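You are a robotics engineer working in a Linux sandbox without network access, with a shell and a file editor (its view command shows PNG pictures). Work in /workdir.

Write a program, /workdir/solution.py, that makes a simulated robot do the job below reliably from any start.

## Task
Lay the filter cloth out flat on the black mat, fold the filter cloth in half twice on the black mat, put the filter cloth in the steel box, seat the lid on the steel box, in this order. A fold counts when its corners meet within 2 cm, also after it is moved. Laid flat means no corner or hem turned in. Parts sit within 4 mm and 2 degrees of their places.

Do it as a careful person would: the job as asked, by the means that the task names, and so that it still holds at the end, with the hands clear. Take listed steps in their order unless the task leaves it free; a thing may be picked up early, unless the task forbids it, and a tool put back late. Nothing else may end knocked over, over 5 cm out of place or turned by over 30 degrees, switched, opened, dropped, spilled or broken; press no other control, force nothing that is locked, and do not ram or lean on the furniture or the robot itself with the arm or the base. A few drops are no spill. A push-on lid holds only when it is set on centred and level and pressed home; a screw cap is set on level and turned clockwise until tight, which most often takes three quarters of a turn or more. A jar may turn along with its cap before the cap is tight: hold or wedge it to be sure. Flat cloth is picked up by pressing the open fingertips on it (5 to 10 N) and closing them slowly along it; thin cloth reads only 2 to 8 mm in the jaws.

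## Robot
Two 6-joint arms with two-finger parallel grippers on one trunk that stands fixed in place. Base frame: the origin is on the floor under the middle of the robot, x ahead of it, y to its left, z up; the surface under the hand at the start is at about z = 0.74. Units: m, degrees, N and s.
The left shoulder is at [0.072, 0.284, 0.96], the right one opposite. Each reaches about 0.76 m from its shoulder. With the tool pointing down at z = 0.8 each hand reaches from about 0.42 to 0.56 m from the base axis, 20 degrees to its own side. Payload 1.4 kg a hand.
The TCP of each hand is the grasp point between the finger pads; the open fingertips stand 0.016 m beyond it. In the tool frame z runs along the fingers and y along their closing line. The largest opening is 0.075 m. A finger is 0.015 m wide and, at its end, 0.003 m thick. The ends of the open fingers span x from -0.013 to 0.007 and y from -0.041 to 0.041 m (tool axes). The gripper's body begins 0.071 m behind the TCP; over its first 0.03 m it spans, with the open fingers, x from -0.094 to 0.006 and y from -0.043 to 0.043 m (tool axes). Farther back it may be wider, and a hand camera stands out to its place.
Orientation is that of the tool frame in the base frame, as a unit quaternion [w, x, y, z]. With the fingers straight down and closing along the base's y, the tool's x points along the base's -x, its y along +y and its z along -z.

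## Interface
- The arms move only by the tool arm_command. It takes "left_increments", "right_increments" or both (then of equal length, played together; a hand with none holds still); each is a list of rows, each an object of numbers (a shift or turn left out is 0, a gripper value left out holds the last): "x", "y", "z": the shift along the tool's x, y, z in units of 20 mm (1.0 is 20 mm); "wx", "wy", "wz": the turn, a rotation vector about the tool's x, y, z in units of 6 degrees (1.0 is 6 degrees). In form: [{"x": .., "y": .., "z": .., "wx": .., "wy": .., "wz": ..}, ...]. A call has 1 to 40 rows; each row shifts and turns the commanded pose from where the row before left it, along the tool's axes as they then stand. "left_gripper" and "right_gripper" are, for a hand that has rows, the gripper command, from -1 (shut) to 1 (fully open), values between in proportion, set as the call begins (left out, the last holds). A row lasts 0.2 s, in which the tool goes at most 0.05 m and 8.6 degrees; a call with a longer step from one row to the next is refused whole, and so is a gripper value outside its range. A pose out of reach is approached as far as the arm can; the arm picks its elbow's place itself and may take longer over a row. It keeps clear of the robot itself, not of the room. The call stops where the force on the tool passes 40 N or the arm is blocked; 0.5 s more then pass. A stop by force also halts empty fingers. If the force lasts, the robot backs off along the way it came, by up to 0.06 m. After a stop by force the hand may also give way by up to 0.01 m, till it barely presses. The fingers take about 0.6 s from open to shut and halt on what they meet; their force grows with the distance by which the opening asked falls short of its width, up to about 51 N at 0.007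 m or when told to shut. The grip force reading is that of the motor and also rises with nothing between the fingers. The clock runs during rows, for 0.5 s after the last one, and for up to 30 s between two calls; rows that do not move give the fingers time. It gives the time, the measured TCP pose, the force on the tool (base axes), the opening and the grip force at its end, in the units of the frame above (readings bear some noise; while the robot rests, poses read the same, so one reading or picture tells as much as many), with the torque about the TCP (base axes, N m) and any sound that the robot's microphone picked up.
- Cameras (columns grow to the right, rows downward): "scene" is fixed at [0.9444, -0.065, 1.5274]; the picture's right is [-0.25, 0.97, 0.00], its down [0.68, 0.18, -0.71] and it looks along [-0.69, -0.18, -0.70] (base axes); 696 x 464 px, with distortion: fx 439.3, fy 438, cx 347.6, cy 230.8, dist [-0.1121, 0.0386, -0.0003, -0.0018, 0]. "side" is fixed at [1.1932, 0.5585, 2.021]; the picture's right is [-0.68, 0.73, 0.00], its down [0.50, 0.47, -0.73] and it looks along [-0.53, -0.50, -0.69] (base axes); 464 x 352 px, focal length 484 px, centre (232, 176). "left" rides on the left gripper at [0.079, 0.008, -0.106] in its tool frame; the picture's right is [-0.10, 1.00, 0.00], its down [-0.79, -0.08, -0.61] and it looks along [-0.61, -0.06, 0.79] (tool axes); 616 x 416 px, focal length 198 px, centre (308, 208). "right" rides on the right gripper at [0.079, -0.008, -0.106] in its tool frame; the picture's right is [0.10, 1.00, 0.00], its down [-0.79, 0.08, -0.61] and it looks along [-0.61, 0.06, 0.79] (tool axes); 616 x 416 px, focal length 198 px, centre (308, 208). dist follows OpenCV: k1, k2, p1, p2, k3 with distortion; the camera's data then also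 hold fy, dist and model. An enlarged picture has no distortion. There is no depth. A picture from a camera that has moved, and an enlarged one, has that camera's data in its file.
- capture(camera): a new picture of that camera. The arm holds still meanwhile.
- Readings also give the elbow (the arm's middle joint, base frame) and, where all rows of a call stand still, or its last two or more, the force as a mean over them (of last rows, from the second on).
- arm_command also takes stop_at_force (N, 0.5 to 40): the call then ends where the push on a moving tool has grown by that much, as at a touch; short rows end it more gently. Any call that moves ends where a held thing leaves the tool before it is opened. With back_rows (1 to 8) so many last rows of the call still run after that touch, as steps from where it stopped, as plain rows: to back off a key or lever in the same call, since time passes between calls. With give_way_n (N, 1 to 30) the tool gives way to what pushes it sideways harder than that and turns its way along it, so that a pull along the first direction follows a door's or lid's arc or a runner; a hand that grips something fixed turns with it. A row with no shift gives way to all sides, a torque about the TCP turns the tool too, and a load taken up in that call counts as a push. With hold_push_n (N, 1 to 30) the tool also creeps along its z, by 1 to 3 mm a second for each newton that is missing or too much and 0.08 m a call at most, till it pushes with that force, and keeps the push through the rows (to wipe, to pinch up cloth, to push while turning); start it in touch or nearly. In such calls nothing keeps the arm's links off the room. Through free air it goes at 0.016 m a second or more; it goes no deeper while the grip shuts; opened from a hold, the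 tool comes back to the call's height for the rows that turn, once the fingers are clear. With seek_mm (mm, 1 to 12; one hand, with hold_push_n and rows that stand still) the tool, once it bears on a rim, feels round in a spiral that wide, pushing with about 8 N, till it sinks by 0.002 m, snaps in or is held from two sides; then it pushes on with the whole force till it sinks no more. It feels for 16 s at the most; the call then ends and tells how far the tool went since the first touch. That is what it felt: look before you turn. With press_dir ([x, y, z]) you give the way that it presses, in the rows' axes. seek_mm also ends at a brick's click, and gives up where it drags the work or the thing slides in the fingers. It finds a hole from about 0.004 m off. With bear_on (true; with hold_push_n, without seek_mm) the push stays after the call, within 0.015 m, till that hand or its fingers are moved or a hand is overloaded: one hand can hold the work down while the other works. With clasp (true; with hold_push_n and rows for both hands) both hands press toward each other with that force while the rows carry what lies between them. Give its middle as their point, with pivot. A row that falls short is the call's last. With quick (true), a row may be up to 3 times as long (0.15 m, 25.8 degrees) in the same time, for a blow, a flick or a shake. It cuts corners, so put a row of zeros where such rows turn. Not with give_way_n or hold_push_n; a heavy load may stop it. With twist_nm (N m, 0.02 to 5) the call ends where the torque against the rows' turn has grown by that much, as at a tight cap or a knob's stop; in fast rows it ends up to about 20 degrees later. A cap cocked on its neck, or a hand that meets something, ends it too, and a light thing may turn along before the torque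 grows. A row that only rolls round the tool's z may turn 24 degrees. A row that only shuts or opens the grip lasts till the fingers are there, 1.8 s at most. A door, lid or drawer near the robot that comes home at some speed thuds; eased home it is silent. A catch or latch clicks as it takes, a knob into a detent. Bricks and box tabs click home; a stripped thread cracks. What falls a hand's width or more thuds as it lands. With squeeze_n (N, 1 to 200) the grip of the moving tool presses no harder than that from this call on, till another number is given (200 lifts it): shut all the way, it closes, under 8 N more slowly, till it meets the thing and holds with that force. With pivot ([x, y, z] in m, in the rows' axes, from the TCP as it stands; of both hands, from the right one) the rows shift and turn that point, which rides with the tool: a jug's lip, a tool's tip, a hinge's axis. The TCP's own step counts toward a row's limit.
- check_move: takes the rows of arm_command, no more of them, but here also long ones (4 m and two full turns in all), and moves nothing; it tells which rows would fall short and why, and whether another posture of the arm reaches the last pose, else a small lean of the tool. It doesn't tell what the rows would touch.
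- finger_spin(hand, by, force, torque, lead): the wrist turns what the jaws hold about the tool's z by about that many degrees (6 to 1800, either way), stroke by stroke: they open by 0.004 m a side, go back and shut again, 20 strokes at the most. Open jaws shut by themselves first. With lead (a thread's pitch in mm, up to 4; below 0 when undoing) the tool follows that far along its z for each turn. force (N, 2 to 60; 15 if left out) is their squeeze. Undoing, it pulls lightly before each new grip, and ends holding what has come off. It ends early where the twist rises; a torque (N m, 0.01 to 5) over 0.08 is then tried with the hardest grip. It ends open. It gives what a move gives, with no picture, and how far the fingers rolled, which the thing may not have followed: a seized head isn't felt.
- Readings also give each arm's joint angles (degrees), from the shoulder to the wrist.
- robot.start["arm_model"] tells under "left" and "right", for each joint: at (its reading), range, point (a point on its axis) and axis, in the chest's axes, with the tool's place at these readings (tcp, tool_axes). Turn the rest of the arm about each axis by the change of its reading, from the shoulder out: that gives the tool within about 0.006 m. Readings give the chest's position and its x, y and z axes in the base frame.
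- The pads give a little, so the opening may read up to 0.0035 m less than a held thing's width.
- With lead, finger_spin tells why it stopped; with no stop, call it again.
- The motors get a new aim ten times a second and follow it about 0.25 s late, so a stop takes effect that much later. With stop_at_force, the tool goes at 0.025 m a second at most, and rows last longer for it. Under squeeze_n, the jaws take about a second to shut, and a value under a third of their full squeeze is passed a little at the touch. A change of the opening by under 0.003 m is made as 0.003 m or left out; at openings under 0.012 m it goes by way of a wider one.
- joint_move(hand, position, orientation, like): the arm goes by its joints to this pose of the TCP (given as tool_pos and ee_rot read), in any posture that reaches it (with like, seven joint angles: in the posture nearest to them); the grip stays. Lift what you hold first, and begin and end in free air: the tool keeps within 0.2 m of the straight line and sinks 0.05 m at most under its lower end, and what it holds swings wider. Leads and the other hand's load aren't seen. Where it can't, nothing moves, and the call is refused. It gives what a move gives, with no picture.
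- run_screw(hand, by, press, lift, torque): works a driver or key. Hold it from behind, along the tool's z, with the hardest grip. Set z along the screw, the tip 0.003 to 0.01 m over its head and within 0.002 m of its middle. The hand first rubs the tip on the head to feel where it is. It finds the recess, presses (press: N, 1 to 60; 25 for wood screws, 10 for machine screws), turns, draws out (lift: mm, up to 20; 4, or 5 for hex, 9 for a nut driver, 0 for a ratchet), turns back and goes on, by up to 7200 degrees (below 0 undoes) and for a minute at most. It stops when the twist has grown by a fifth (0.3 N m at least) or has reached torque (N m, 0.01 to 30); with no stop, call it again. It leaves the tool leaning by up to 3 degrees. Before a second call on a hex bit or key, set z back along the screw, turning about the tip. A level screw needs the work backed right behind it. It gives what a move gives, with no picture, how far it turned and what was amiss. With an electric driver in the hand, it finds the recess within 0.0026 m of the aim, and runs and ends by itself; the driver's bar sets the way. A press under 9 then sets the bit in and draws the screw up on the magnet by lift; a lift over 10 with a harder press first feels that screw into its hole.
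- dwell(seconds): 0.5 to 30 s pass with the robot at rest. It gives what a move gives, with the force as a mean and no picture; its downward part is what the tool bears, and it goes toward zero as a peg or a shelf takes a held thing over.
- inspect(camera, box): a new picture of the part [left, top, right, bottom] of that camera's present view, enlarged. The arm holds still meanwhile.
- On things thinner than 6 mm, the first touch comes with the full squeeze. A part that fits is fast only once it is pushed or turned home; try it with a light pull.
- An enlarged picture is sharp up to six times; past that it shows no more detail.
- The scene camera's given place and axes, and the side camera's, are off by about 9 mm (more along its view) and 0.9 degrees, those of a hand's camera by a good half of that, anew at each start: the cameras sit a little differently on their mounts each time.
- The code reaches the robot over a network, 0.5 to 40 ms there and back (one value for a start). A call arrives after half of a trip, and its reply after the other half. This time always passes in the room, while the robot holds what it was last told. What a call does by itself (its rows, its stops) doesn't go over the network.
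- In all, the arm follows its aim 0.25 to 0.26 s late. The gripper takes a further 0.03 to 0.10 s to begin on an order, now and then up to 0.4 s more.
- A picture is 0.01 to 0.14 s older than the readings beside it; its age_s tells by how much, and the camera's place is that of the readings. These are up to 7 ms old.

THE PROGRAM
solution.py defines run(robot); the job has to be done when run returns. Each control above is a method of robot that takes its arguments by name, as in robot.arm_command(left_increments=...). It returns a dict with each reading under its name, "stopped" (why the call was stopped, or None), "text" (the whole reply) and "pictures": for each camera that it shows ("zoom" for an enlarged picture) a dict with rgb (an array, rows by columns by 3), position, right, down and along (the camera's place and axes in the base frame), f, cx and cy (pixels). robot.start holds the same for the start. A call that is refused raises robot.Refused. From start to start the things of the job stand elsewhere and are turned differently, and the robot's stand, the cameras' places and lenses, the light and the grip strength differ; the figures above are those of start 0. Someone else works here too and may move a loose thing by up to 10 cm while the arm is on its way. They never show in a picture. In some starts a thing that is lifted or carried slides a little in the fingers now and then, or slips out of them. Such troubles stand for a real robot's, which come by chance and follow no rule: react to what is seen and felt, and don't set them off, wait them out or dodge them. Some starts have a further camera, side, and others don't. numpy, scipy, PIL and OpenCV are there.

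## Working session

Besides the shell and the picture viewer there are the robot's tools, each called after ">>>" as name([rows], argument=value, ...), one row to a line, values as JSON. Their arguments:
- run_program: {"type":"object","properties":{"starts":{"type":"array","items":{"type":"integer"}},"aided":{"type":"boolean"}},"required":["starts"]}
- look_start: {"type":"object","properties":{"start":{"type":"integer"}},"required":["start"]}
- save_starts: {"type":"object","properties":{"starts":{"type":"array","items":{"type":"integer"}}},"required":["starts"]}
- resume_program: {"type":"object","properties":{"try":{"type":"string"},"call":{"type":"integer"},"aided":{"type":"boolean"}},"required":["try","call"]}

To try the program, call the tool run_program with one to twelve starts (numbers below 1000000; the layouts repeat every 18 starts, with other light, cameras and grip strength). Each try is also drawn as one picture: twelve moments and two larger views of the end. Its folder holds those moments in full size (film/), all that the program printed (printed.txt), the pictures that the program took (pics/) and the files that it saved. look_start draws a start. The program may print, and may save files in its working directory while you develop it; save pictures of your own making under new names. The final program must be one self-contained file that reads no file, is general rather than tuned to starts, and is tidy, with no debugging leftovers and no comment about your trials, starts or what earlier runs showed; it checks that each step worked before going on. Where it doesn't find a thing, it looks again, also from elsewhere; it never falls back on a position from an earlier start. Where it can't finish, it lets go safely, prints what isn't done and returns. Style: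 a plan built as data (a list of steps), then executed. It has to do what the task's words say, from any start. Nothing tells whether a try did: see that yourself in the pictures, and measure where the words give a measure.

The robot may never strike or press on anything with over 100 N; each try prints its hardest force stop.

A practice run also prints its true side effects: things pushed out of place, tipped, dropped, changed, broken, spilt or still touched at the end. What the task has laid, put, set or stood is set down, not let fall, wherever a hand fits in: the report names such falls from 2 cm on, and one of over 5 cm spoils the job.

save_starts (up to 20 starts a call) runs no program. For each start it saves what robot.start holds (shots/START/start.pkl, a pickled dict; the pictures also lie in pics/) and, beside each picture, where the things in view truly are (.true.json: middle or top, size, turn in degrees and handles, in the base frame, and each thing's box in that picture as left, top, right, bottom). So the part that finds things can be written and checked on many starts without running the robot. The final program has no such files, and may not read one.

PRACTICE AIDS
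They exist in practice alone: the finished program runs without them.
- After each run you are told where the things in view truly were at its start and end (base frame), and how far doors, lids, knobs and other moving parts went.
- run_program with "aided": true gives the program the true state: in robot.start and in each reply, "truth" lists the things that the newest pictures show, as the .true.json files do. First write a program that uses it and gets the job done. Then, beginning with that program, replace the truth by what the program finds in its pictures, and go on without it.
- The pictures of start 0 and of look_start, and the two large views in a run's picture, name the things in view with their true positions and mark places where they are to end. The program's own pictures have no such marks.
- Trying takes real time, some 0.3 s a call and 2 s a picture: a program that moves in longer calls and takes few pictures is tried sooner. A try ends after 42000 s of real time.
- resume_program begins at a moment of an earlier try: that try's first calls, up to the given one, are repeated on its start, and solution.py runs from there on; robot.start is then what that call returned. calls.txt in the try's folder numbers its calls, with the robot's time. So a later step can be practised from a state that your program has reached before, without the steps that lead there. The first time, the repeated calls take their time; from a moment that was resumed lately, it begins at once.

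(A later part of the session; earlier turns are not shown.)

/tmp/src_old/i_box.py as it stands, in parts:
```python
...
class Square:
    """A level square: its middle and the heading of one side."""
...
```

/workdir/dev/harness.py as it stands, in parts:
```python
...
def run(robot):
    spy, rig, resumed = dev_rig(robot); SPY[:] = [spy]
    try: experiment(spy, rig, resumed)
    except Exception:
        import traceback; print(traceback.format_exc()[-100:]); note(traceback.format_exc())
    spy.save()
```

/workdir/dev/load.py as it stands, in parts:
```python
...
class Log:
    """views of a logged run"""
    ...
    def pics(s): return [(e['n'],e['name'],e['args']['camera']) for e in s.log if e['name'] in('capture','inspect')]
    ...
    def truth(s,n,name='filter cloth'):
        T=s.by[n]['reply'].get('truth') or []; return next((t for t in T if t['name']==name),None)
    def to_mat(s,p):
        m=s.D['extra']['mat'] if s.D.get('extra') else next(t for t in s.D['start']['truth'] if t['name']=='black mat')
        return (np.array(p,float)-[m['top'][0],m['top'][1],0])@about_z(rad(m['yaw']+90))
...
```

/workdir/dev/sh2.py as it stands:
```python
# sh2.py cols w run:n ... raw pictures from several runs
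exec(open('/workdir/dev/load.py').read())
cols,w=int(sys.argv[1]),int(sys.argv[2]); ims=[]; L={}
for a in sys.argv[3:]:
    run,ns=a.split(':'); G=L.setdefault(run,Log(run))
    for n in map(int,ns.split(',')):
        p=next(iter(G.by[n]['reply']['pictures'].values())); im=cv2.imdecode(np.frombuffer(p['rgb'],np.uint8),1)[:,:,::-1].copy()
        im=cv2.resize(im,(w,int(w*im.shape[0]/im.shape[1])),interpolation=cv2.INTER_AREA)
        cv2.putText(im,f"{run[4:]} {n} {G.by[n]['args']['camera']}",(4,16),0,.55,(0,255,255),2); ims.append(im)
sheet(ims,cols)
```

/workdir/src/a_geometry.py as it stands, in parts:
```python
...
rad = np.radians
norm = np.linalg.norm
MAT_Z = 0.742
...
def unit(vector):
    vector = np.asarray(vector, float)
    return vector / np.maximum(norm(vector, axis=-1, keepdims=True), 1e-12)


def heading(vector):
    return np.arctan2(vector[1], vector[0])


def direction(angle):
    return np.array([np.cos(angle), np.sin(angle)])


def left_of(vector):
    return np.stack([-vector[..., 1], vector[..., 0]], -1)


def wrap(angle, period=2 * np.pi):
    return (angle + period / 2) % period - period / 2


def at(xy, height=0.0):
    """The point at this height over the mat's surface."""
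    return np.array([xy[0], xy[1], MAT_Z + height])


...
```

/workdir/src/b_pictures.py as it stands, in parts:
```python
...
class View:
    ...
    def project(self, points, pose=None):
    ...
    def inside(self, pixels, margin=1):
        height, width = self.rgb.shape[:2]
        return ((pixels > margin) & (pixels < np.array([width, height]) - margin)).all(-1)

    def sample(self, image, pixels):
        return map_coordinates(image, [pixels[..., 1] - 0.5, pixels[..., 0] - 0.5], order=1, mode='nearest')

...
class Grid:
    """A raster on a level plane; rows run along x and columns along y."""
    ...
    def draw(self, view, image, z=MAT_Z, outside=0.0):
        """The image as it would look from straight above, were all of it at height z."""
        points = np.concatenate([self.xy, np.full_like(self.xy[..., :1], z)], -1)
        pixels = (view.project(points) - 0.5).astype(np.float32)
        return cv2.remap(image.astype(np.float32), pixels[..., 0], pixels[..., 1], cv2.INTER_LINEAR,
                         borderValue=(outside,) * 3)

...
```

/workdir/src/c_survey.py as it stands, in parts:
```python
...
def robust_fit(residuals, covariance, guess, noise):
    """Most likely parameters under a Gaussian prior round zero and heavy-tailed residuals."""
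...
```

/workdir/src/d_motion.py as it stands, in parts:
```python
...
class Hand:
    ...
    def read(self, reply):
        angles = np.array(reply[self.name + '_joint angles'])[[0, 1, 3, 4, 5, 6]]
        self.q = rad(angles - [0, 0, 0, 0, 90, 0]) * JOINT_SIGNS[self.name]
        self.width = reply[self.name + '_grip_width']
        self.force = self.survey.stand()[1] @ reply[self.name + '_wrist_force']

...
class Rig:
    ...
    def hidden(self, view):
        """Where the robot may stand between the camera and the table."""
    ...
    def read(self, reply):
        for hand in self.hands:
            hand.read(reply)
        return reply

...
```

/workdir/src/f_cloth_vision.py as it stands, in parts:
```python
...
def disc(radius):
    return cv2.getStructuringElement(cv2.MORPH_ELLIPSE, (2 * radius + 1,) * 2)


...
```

View /workdir/dev/t.png

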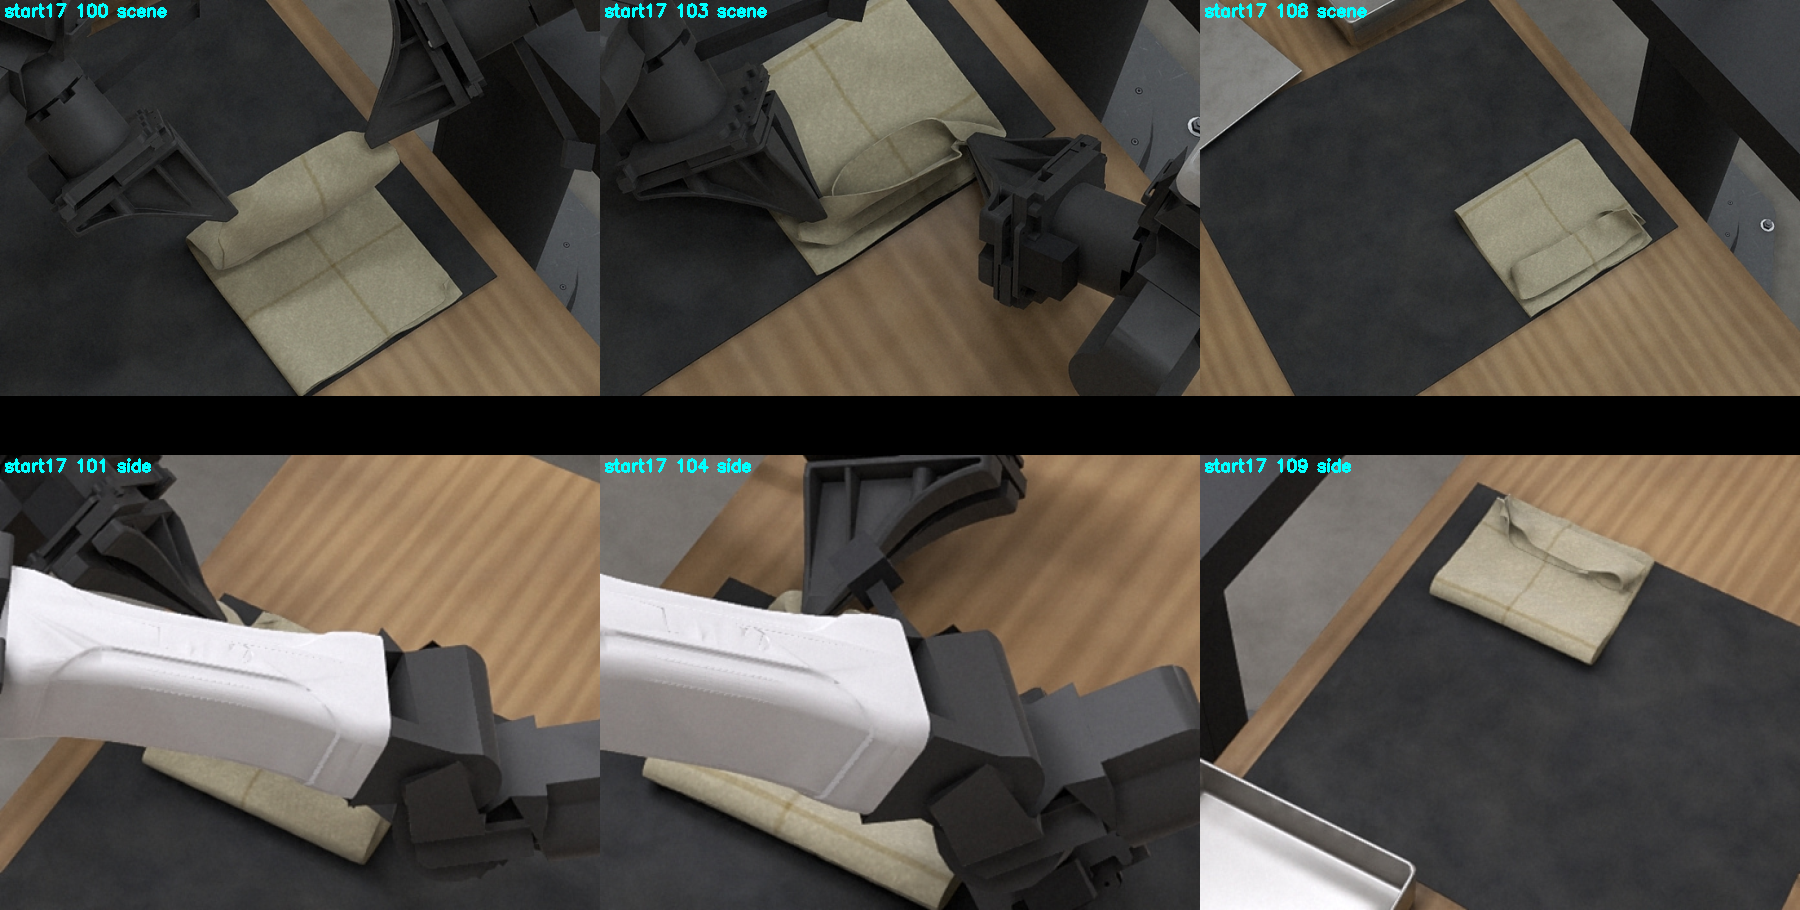

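```bash
cd /workdir
cat dev/x8.py | cut -c1-220; python3 - <<'E'
exec(open('/workdir/dev/load.py').read())
G=Log('011_start3'); print([(n,k[0],c) for n,k,c in G.pics()])
E
```

```text
def resync(rig,h,q):
    tcp,A=chain(q); 
def jm(rig,h,q):
    tcp,A=chain(q)[3:]; x,y,z,w=Rotation.from_matrix(A).as_quat()
    d=np.degrees(q*JOINT_SIGNS[h.name])+[0,0,0,0,90,0]
    r=rig.robot.joint_move(hand=h.name,position=(rig.survey.foot[h.name]+tcp).tolist(),orientation=[w,x,y,z],like=np.insert(d,2,0).tolist())
    for k in rig.hands: k.read(r)
    h.aim=q.copy(); rig.robot.aims=[k.aim.copy() for k in rig.hands]
    note('jm',np.degrees(h.aim-h.q).round(1).tolist(),[l for l in r['text'].split('\n') if not l.startswith(('left_','right_','chest','truth'))])
def D(rig,tag): note(tag,*[np.degrees(h.aim-h.q).round(1).tolist() for h in rig.hands])
def lidtruth(rig,tag):
    spy=rig.robot; t=next((t for e in spy.log[::-1][:6] for t in e['reply'].get('truth') or [] if t['name']=='steel lid'),None); b=next((t for e in spy.log[::-1][:30] for t in e['reply'].get('truth') or [] if t['name']==
    note(tag,'lid',to_mat(spy,t['centre']),t['yaw'],'tilt',t['tilt'],t['foot_top_z'],'box',to_mat(spy,b['centre']),b['yaw'],'tip',rig.right.tip,rig.right.force.round().tolist(),rig.right.width)
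    return Square(to_mat(spy,t['centre']),rad(t['yaw']-spy.mat['yaw'])),Square(to_mat(spy,b['centre']),rad(b['yaw']-spy.mat['yaw']))
def experiment(spy,rig,resumed):
    n=layout(spy); rng=np.random.default_rng(n); L,R=rig.hands
    learn_arms(rig); site=choose_site(rig)
    rig.swing({h:upright(h,at(h.foot[:2]+.36*direction(-side_of(h)*.2),.12),-side_of(h)*.2) for h in rig.hands}); D(rig,'before')
    jm(rig,L,L.aim.copy()); jm(rig,R,R.q.copy()); rig.grip({L:OPEN,R:OPEN}); D(rig,'after')
    out=[]
    for k in range(160):
        h=rig.hands[k%2]; y=rng.uniform(-.22,.22); x=h.foot[0]+rng.uniform(.2,.3); z=rng.choice([.005,.005,.03,.08,.14])
        way=h.outward((x,y)); facing=way+rng.uniform(-1.9,1.9); A=grip_axes(facing,rad(rng.uniform(0,50)),rng.uniform(-1.6,1.6))
        Q=[h.joints(at((x+d,y),z),A) for d in np.linspace(.1,-.08,37)]
        if joint_room(Q[0])<0: continue
        rows=[row_between(a,b) for a,b in zip([h.aim]+Q,Q)]
        try: r=spy.robot.check_move(**{h.name+'_increments':rows})
        except spy.Refused as e: out.append((h.name,Q,str(e))); continue
        out.append((h.name,Q,r['text']))
    spy.extra=out
    rig.swing({L:watch_pose(L,np.array([0,-.1])),R:watch_pose(R,np.array([.05,-.32]))}); D(rig,'watch')
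    rig.look('right'); rig.fixed_views([at((.05,-.3))],.3); lid,box=lidtruth(rig,'start')
    rig.fixed_views([at(lid.middle)],.15); rig.fixed_views([at(box.middle,.03)],.13); v=rig.look('right'); rig.zoom(v,[at(lid.middle)],.15); rig.zoom(v,[at(box.middle,.03)],.13)
    way=R.outward(lid.middle); yaw=wrap(box.yaw-lid.yaw,np.pi/2)
    for tilt in rad(np.arange(0,55,2.)):
        A=grip_axes(way,tilt); tip=at(lid.middle,.026)+.012*A[:,2]
        if R.can_take(R.joints(tip+.02*UP,A)): break
    note('tilt',np.degrees(tilt),'yaw',np.degrees(yaw))
    rig.line({R:[R.reach(tip-.06*A[:,2]+.02*UP,A)]},openings={R:.06}); v=rig.look('right'); rig.zoom(v,[at(lid.middle,.02)],.04)
    rig.line({R:[R.reach(tip,A)]},speed=.08); rig.settle([R],.0015); rig.fixed_views([at(lid.middle,.02)],.04); lidtruth(rig,'at knob')
    rig.grip({R:0},rows=5,squeeze_n=200); rig.look('right'); lidtruth(rig,'gripped')
    off=R.tip-at(lid.middle); A=R.pose()[1]
    def pose(xy,z,turned): return R.reach(at(xy,z)+about_z(turned)@off,about_z(turned)@A,R.q)
    rig.line({R:[pose(lid.middle-.02*direction(way),.03,0),pose(lid.middle-.05*direction(way),.085,0)]},speed=.1); rig.look('right'); rig.fixed_views([R.tip],.13); lidtruth(rig,'lifted')
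    aim=box.middle.copy(); rig.line({R:[pose((aim+lid.middle)/2,.085,yaw/2),pose(aim,.07,yaw)]},speed=.12); rig.look('right'); rig.fixed_views([at(box.middle,.05)],.13); now,box=lidtruth(rig,'over')
    err=np.array([(0,0),(.002,0),(0,.004),(.006,0),(.003,.003),(0,-.006)][n%6]); note('meant error',err)
    aim+=box.middle+err-now.middle; yaw+=wrap(box.yaw-now.yaw,np.pi/2)
    rig.line({R:[pose(aim,.062,yaw)]},rows=3); rig.settle([R],.001); rig.look('right'); lidtruth(rig,'near')
    rig.line({R:[pose(aim,.038,yaw)]},speed=.03); rig.look('right'); lidtruth(rig,'down')
    rig.grip({R:.06},rows=4); rig.look('right'); lidtruth(rig,'open')
    t,A=R.pose(); rig.line({R:[R.reach(t-.03*A[:,2]+.03*UP,A,R.q)]},speed=.1); rig.look('right')
    rig.swing({R:watch_pose(R,box.middle)}); rig.fixed_views([at(box.middle,.05)],.13); v=rig.look('right'); rig.zoom(v,[at(box.middle,.05)],.13); lidtruth(rig,'end')
[(2, 'c', 'left'), (3, 'c', 'right'), (5, 'c', 'left'), (6, 'c', 'right'), (8, 'c', 'left'), (9, 'c', 'right'), (11, 'c', 'left'), (12, 'c', 'right'), (18, 'c', 'right'), (19, 'i', 'scene'), (20, 'i', 'side'), (21, 'i', 'scene'), (22, 'i', 'side'), (23, 'i', 'scene'), (24, 'i', 'side'), (25, 'c', 'right'), (26, 'i', 'right'), (27, 'i', 'right'), (29, 'c', 'right'), (30, 'i', 'right'), (33, 'i', 'scene'), (34, 'i', 'side'), (36, 'c', 'right'), (38, 'c', 'right'), (39, 'i', 'scene'), (40, 'i', 'side'), (42, 'c', 'right'), (43, 'i', 'scene'), (44, 'i', 'side'), (48, 'c', 'right'), (50, 'c', 'right'), (52, 'c', 'right'), (54, 'c', 'right'), (56, 'i', 'scene'), (57, 'i', 'side'), (58, 'c', 'right'), (59, 'i', 'right')]
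```

```bash
cd /workdir; python3 dev/sh2.py 5 384 011_start3:19,20,25,29,42,56,57,58,48,52 011_start1:19,20,25,29,42,56,57,58,48,52
```

```text
Traceback (most recent call last):
  File "/workdir/dev/sh2.py", line 7, in <module>
    p=next(iter(G.by[n]['reply']['pictures'].values())); im=cv2.imdecode(np.frombuffer(p['rgb'],np.uint8),1)[:,:,::-1].copy()
StopIteration
```

View /workdir/dev/t.png

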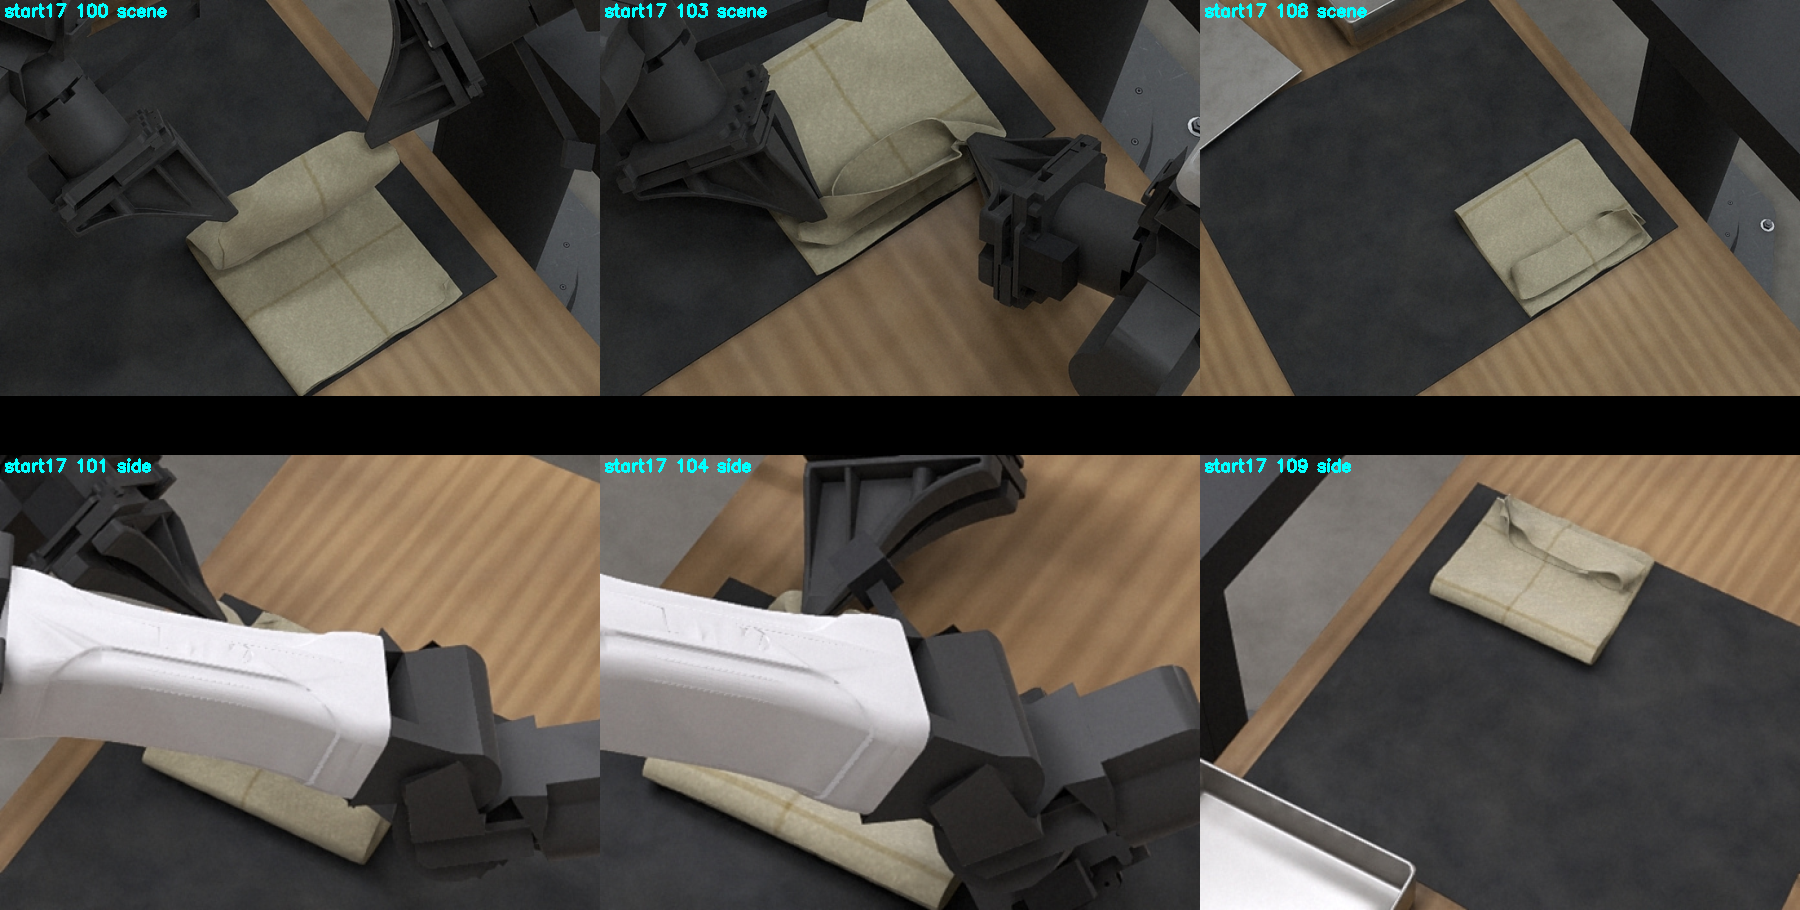

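```bash
cd /workdir; python3 - <<'E'
import subprocess
exec(open('/workdir/dev/load.py').read())
args=[]
for r in ('011_start3','011_start1','011_start9'):
    P=Log(r).pics(); print(r,len(P)); args.append(r+':'+','.join(str(P[i][0]) for i in (9,10,15,18,-10,-7,-4,-3)))
subprocess.run(['python3','dev/sh2.py','4','440']+args[:2])
E
```

```text
011_start3 37
011_start1 37
011_start9 37
```

View /workdir/dev/t.png

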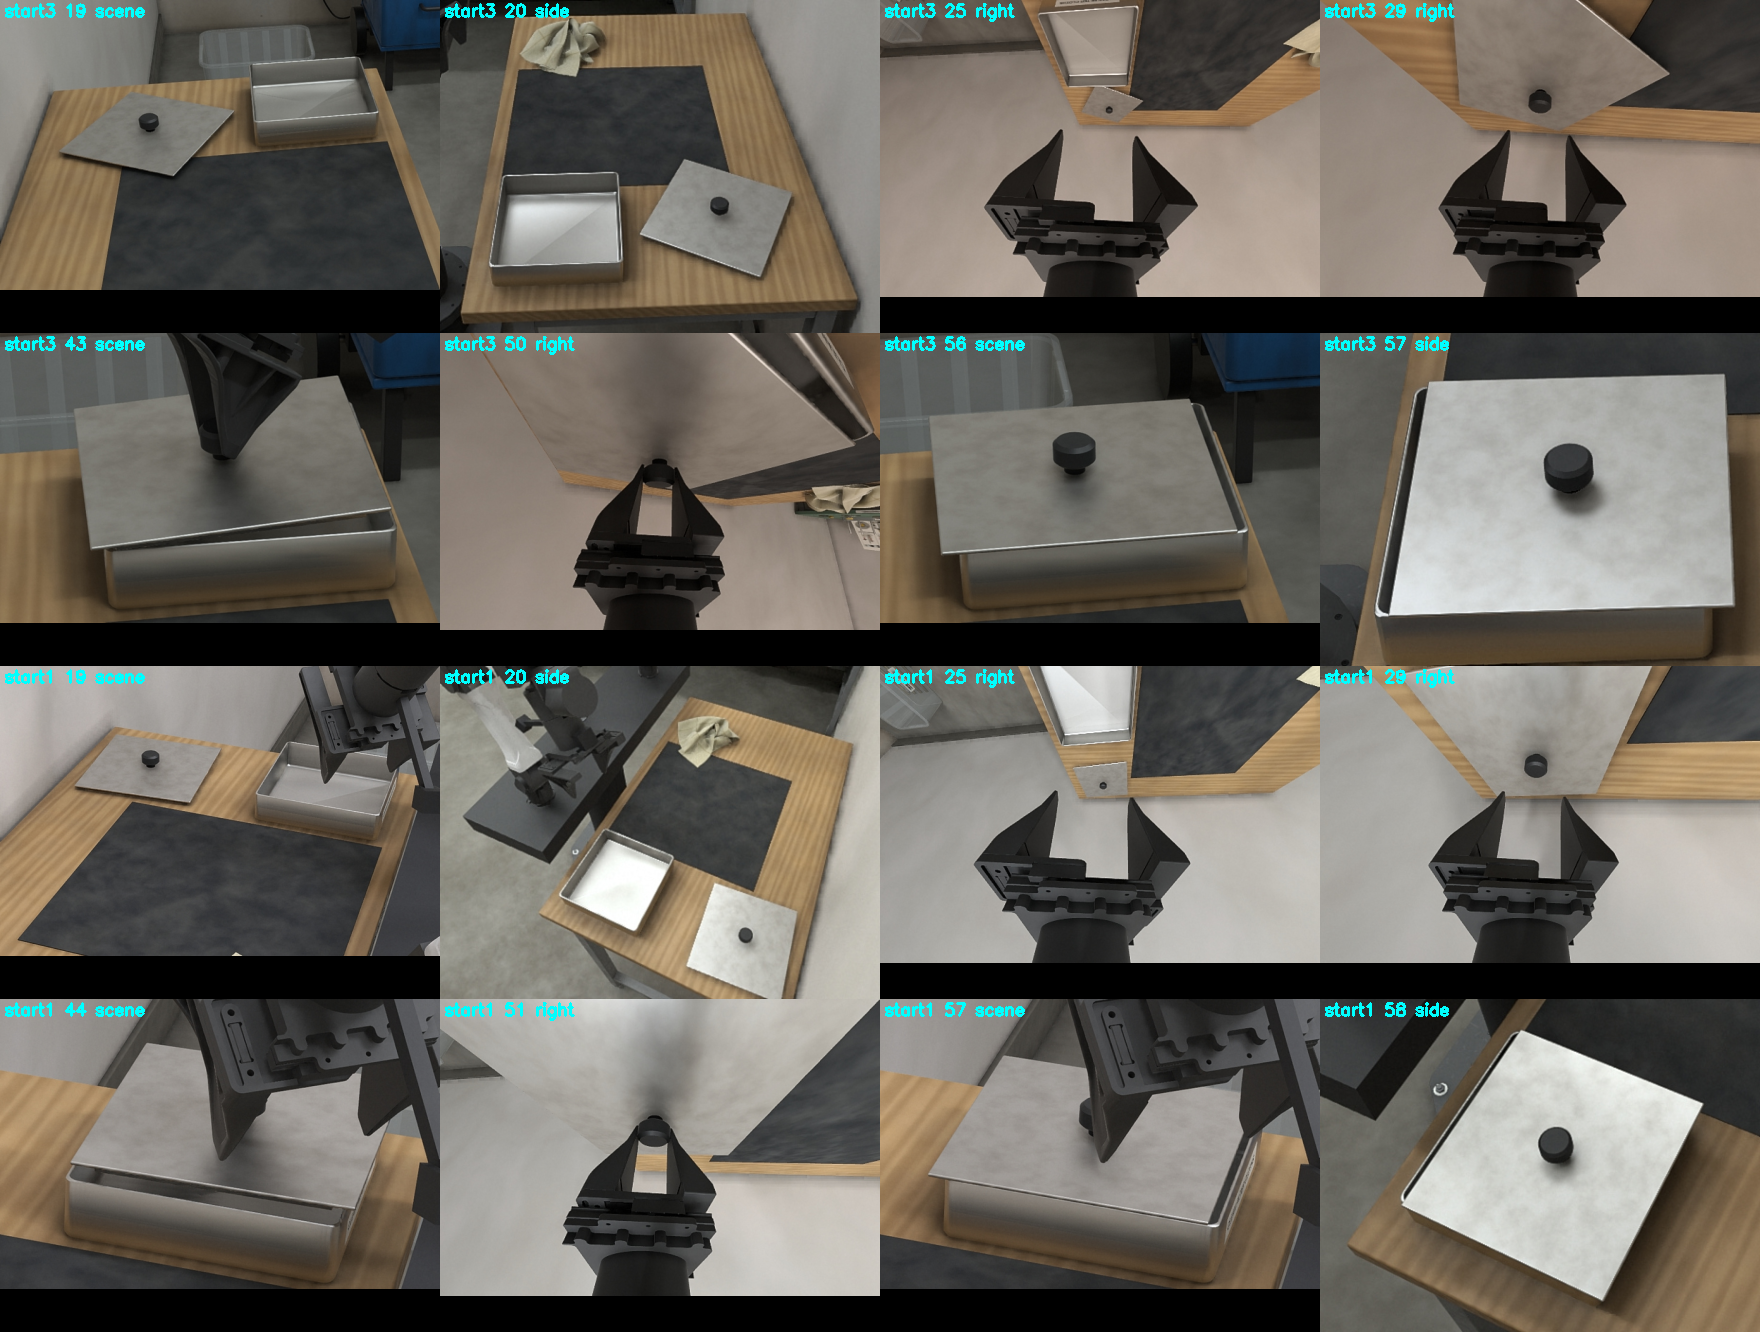

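```bash
cd /workdir; cat > src/f_steel_vision.py <<'E'


# ---------------------------------------------------------------- seeing the box and the lid

BOX_HALF, BOX_RIM = 0.1015, 0.048
LID_HALF, LID_ON_TABLE, LID_ON_BOX = 0.105, 0.007, 0.05
KNOB_RADIUS, KNOB_MIDDLE, KNOB_TOP = 0.016, 0.019, 0.027
SEARCH_GRID = Grid((-0.38, -0.56), (0.40, 0.34), 0.003)
ACROSS_EDGE = np.arange(-0.02, 0.02001, 0.00025)


def mean_over(image, offsets):
    """For each cell of the search grid, the image's mean over these offsets from it."""
    cells = np.int32(np.round(offsets / SEARCH_GRID.step))
    reach = np.abs(cells).max()
    kernel = np.zeros((2 * reach + 1,) * 2, np.float32)
    np.add.at(kernel, tuple((cells + reach).T), 1 / len(cells))
    return cv2.filter2D(image, -1, kernel, borderType=cv2.BORDER_CONSTANT)


def edge_field(views, height):
    """The edges that the views show at this height, as strength times the phase of twice their normal's heading."""
    total, weight = 0, 0.2
    for view in views:
        image = SEARCH_GRID.draw(view, view.logs, MAT_Z + height)
        usable = cv2.erode(np.float32(SEARCH_GRID.draw(view, ~view.hidden, MAT_Z + height) > 0.99), disc(1))
        slope = (cv2.Sobel(image, -1, 0, 1) + 1j * cv2.Sobel(image, -1, 1, 0)) / 4
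        field = (slope ** 2).mean(-1)
        total = total + usable * np.clip((np.sqrt(np.abs(field)) - 0.1) / 0.15, 0, 1) * np.exp(1j * np.angle(field))
        weight = weight + usable
    return np.complex64(total / weight)


def search_square(views, half, height, yaws, bonus):
    """The square whose four sides best fit the edges in the views, with a bonus by place; and its score."""
    field, best = edge_field(views, height), (-np.inf,)
    along = np.linspace(-0.85, 0.85, 60)[:, None] * half
    for yaw in yaws:
        score = bonus
        for normal in (direction(yaw), direction(yaw + np.pi / 2)):
            edges = np.maximum((field * np.exp(-2j * heading(normal))).real, 0).astype(np.float32)
            lines = np.sqrt(np.maximum(mean_over(edges, along * left_of(normal)), 0))
            shift = np.int32(np.round(half * normal / SEARCH_GRID.step))
            score = score + np.roll(lines, shift, (0, 1)) + np.roll(lines, -shift, (0, 1))
        cell = np.unravel_index(score.argmax(), score.shape)
        best = max(best, (score[cell], yaw, *SEARCH_GRID.place(cell)))
    return Square(best[2:], best[1], half, height), best[0]


def knob_likeness(views, height):
    """For each place, how much it looks like a black knob on a grey plate at this height."""
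    ring = np.array([radius * direction(angle) for radius in (0.06, 0.085) for angle in np.arange(0, 6.2, 0.2)])
    total, weight = 0, 0.2
    for view in views:
        plate = mean_over(SEARCH_GRID.draw(view, view.logs[..., 1], MAT_Z + height), ring)
        grey = mean_over(SEARCH_GRID.draw(view, view.grey(), MAT_Z + height), ring)
        z = MAT_Z + height + KNOB_MIDDLE
        knob = cv2.blur(SEARCH_GRID.draw(view, view.logs[..., 1], z), (5, 5))
        usable = SEARCH_GRID.draw(view, ~view.hidden, z) > 0.99
        total, weight = total + usable * grey * np.clip((plate - knob) / 0.7, 0, 1), weight + usable
    return total / weight


def side_profiles(view, square, cover=None):
    """For each stretch of the square's sides that the view shows: its side, its place along it, the colours across it."""
    for side in range(4):
        normal = direction(square.yaw + side * np.pi / 2)
        for place in np.linspace(-0.68, 0.68, 5) * square.half:
            along = place + np.linspace(-0.014, 0.014, 9)[:, None, None]
            xy = square.middle + along * left_of(normal) + (square.half + ACROSS_EDGE)[:, None] * normal
            points = np.concatenate([xy, np.full_like(xy[..., :1], MAT_Z + square.height)], -1)
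            pixels = view.project(points)
            middle = pixels[:, len(ACROSS_EDGE) // 2]
            if view.inside(middle, 4).all() and not view.hidden[tuple(np.int32(middle).T[::-1])].any():
                colours = np.stack([view.sample(view.logs[..., c], pixels).mean(0) for c in range(3)], -1)
                span = abs(left_of(unit(middle[-1] - middle[0])) @ (pixels[4, -1] - pixels[4, 0]))
                yield side, place, colours, np.ptp(ACROSS_EDGE) / span


def rim_brightness(colours, pixel):
    """How much brighter each offset is than both its neighbourhoods."""
    light, gap = colours[:, 2], int(max(0.0025, 2.2 * pixel) / 0.00025)
    light = gaussian_filter1d(light, 2)
    return light - np.maximum(np.roll(light, gap), np.roll(light, -gap))


def rim_offset(colours, pixel, reach):
    brightness = rim_brightness(colours, pixel) * (np.abs(ACROSS_EDGE) < reach)
    return ACROSS_EDGE[brightness.argmax()] if brightness.max() > 0.06 else None


def plate_offset(colours, pixel, reach):
    """The first sharp change of colour on the way out from a plain plate."""
    gap = int(max(0.0005, pixel) / 0.00025)
    change = norm(np.roll(colours, -gap, 0) - np.roll(colours, gap, 0), axis=1) * (np.abs(ACROSS_EDGE) < reach)
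    peaks = (change > max(0.4 * change.max(), 0.12)) & (change >= np.roll(change, -1))
    return ACROSS_EDGE[peaks.argmax()] if peaks.any() else None


def fit_square(views, square, offset_in):
    """The square moved onto the edges that the views show near its sides; None if they show too few."""
    for reach in (0.011, 0.005):
        found = [(side, place, offset_in(colours, pixel, reach), pixel)
                 for view in views for side, place, colours, pixel in side_profiles(view, square)]
        count, found = len(found), np.array([row for row in found if row[2] is not None]).reshape(-1, 4)
        side, place, offset, pixel = found.T
        if len(set(side)) < 3:
            return None
        slopes = np.c_[direction(square.yaw + side * np.pi / 2).T, -place, np.ones(len(side))]
        noise = 0.0005 + pixel / 2
        change = robust_fit(lambda x: (slopes @ x - offset) / noise, np.diag([0.02, 0.02, 0.2, 0.0007]) ** 2,
                            np.zeros(4), 1.0)[0]
        square = Square(square.middle + change[:2], square.yaw + change[2], square.half, square.height)
    square.support = (np.abs(slopes @ change - offset) < 2 * noise).sum() / count
    square.size = change[3]
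    return square if square.support > 0.5 else None


def find_lid(views, height):
    """The lid, if it lies level at this height."""
    likeness = knob_likeness(views, height)
    square, score = search_square(views, LID_HALF, height, rad(np.arange(0, 90, 3)), 2 * likeness)
    square = fit_square(views, square, plate_offset) if SEARCH_GRID.read(likeness, square.middle[None]) > 0.3 else None
    if square: square.score = score
    return square


def find_box(views):
    """The open box."""
    taken = cv2.dilate(np.float32(knob_likeness(views, LID_ON_TABLE) > 0.5), disc(25))
    square, score = search_square(views, BOX_HALF, BOX_RIM, rad(np.arange(-45, 45, 3)), -2 * taken)
    square = fit_square(views, square, rim_offset)
    if square: square.score = score
    return square
E
sed -i '/^BOX_HALF = 0.1015$/d;/^BOX_RIM = 0.048$/d' src/i_box.py
cat > dev/an31.py <<'E'
# steel vision vs truth on run 011
exec(open('/workdir/dev/load.py').read())
def tr(G,ns,name):
    t=next((t for n in ns for t in [G.truth(n,name)] if t),None); m=G.D['extra']['mat']
    return Square(G.to_mat(t['centre']),rad(t['yaw']-m['yaw']),.1),t
def show(s,T): return 'None' if s is None else f'{((s.middle-T.middle)*1e3).round(1)} {np.degrees(wrap(s.yaw-T.yaw,np.pi/2)):.1f}d sz{s.size*1e3:.1f} su{s.support:.2f} sc{s.score:.1f}'
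if __name__=='__main__':
  for run in sys.argv[1:]:
    G=Log(run); P=[p[0] for p in G.pics()]; V={i:G.view(P[i]) for i in (9,10,11,12,13,14,15,16,17)}
    lid,_=tr(G,P[9:12],'steel lid'); box,_=tr(G,P[9:15],'steel box'); t0=time.time()
    print(run[4:],'lid',' | '.join(show(find_lid([V[i] for i in I],LID_ON_TABLE),lid) for I in ((9,),(10,),(11,),(12,),(9,10,15))))
    print('       box',' | '.join(show(find_box([V[i] for i in I]),box) for I in ((9,),(10,),(13,),(14,),(9,10,15))),round(time.time()-t0,1))
E
python3 dev/an31.py 011_start{0,1,3,4,8,9,11,12}
```

```text
start0 lid [ 0.7 -1.8] 0.1d sz0.2 su1.00 sc4.8 | [ 0.8 -2.8] 0.2d sz0.2 su1.00 sc4.6 | [ 0.9 -2.2] 0.2d sz0.2 su1.00 sc4.9 | [ 1.  -2.9] 0.2d sz0.1 su1.00 sc4.9 | [ 0.7 -1.9] 0.1d sz0.3 su1.00 sc5.0
       box [ 0.4 -1.9] 0.0d sz0.2 su0.67 sc2.7 | [ 0.3 -3.6] 0.0d sz0.0 su1.00 sc2.2 | [-0.1 -1.5] -0.0d sz0.4 su0.67 sc2.7 | [ 0.2 62.2] -0.2d sz0.1 su0.73 sc2.3 | [-0.1 -2.2] 0.0d sz0.1 su0.87 sc2.8 4.8
start1 lid [-0.3  0.9] -0.2d sz0.3 su1.00 sc4.6 | [ 0.5 -1.3] -0.3d sz0.1 su1.00 sc5.2 | [-0.1 -0.7] -0.3d sz0.3 su0.75 sc4.9 | [ 0.7 -1.4] -0.3d sz-0.0 su1.00 sc5.2 | [-0.1 -0.9] -0.3d sz0.3 su1.00 sc5.2
       box [-0.2 87.2] 0.2d sz0.0 su0.67 sc2.4 | [-0.1 -1.2] -0.3d sz-0.2 su0.55 sc3.6 | [ 0.1 87.6] 0.1d sz0.2 su0.60 sc2.5 | [-0.2 -0.8] -0.1d sz0.1 su0.60 sc3.6 | [ 0.1 -1.1] 0.1d sz-0.2 su0.77 sc3.4 4.7
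start3 lid [ 1.3 -1.8] 0.2d sz0.4 su1.00 sc4.4 | [ 0.7 -0.2] 0.4d sz0.8 su1.00 sc5.1 | [ 1.4 -1.7] 0.1d sz0.5 su1.00 sc4.8 | [ 0.9 -0.1] 0.4d sz0.8 su0.95 sc5.2 | [ 0.9 -1.2] 0.3d sz0.5 su0.95 sc4.9
       box [-0.1 -1.6] -0.1d sz0.1 su0.70 sc3.6 | [-1.  -0.7] -0.1d sz0.2 su0.85 sc3.6 | [-0.1 -1.8] -0.1d sz0.4 su1.00 sc3.6 | [-0.9 -0.7] -0.1d sz0.2 su0.95 sc3.6 | [-0.6 -1.2] -0.1d sz0.2 su0.87 sc3.5 4.6
start4 lid [ 0.8 -0.4] -0.3d sz0.0 su1.00 sc5.0 | [0.4 0.4] -0.3d sz0.3 su1.00 sc5.1 | [ 0.9 -0.7] -0.3d sz0.0 su1.00 sc5.1 | [0.5 0.3] -0.4d sz0.2 su1.00 sc5.1 | [ 0.6 -0.3] -0.4d sz0.2 su1.00 sc5.3
       box [-0.4 -2. ] -0.0d sz0.3 su0.95 sc3.6 | None | [-0.3 -2. ] -0.0d sz0.6 su1.00 sc3.6 | None | [-0.5 -1.8] -0.0d sz0.2 su0.80 sc3.6 4.7
start8 lid [ 0.2 -0.2] -0.3d sz0.7 su1.00 sc5.1 | [ 0.8 -2. ] -0.0d sz0.6 su1.00 sc4.1 | [0.9 0.8] -0.0d sz0.6 su1.00 sc5.2 | [ 1.7 -2.5] -0.2d sz0.5 su1.00 sc4.8 | [ 0.2 -0.8] -0.2d sz0.6 su1.00 sc4.9
       box [-0.7 -0.7] -0.0d sz-0.1 su0.75 sc3.6 | [ 1.7 73.6] 0.1d sz-0.2 su0.67 sc2.8 | [-0.5 -0.6] 0.0d sz0.1 su0.85 sc3.6 | [ 1.3 75.3] 0.1d sz-0.6 su0.67 sc2.7 | [-0.4 -1. ] -0.1d sz-0.1 su0.80 sc3.4 4.9
start9 lid [0.4 0.6] 0.2d sz0.6 su1.00 sc5.1 | [0.6 0.9] 0.2d sz0.7 su1.00 sc5.2 | [0.8 0.7] 0.1d sz0.5 su1.00 sc5.0 | [1.  0.7] 0.1d sz0.6 su1.00 sc5.1 | [0.6 0.7] 0.2d sz0.7 su1.00 sc5.4
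       box [-0.9 -0.7] -0.1d sz-0.3 su0.75 sc3.6 | [-1.  -1.4] -0.1d sz-0.0 su0.80 sc3.6 | [-0.8 -0.5] 0.0d sz-0.1 su0.80 sc3.6 | [-0.7 -1.3] 0.0d sz0.0 su0.85 sc3.6 | [-0.8 -0.7] -0.1d sz-0.3 su0.85 sc3.7 4.9
start11 lid [ 0.5 -1.8] -0.0d sz0.1 su1.00 sc4.9 | [0.6 1.2] 0.1d sz0.4 su1.00 sc5.3 | [ 0.6 -2. ] -0.1d sz0.2 su0.95 sc5.1 | [0.8 1. ] 0.0d sz0.2 su1.00 sc5.3 | [0.2 0.1] -0.1d sz0.3 su1.00 sc5.4
       box [-0.4 -1.4] -0.1d sz0.2 su0.90 sc3.6 | [ 0.3 -0.3] 0.0d sz-0.1 su0.60 sc3.5 | [-0.1 -1.4] -0.2d sz0.3 su0.95 sc3.5 | [ 0.3 -0.2] 0.0d sz0.1 su0.60 sc3.5 | [-0.5 -1.1] 0.0d sz0.0 su0.78 sc3.7 4.8
start12 lid [0.4 0.4] 0.2d sz0.2 su1.00 sc4.9 | [ 0.4 -1.9] 0.2d sz0.5 su1.00 sc5.2 | [ 0.4 -0.5] 0.2d sz0.1 su0.95 sc5.0 | [ 0.5 -1.9] 0.2d sz0.3 su1.00 sc5.2 | [ 0.2 -1. ] 0.2d sz0.3 su1.00 sc5.3
       box [-0.5 -1.7] 0.2d sz0.1 su0.75 sc3.6 | [-1.  -1.8] -0.0d sz-0.1 su0.60 sc3.6 | [-0.2 -1.5] 0.1d sz0.2 su0.80 sc3.6 | [-0.7 -1.9] 0.1d sz0.2 su0.60 sc3.6 | [-0.6 -1.6] 0.1d sz0.1 su0.75 sc3.6 4.5
```

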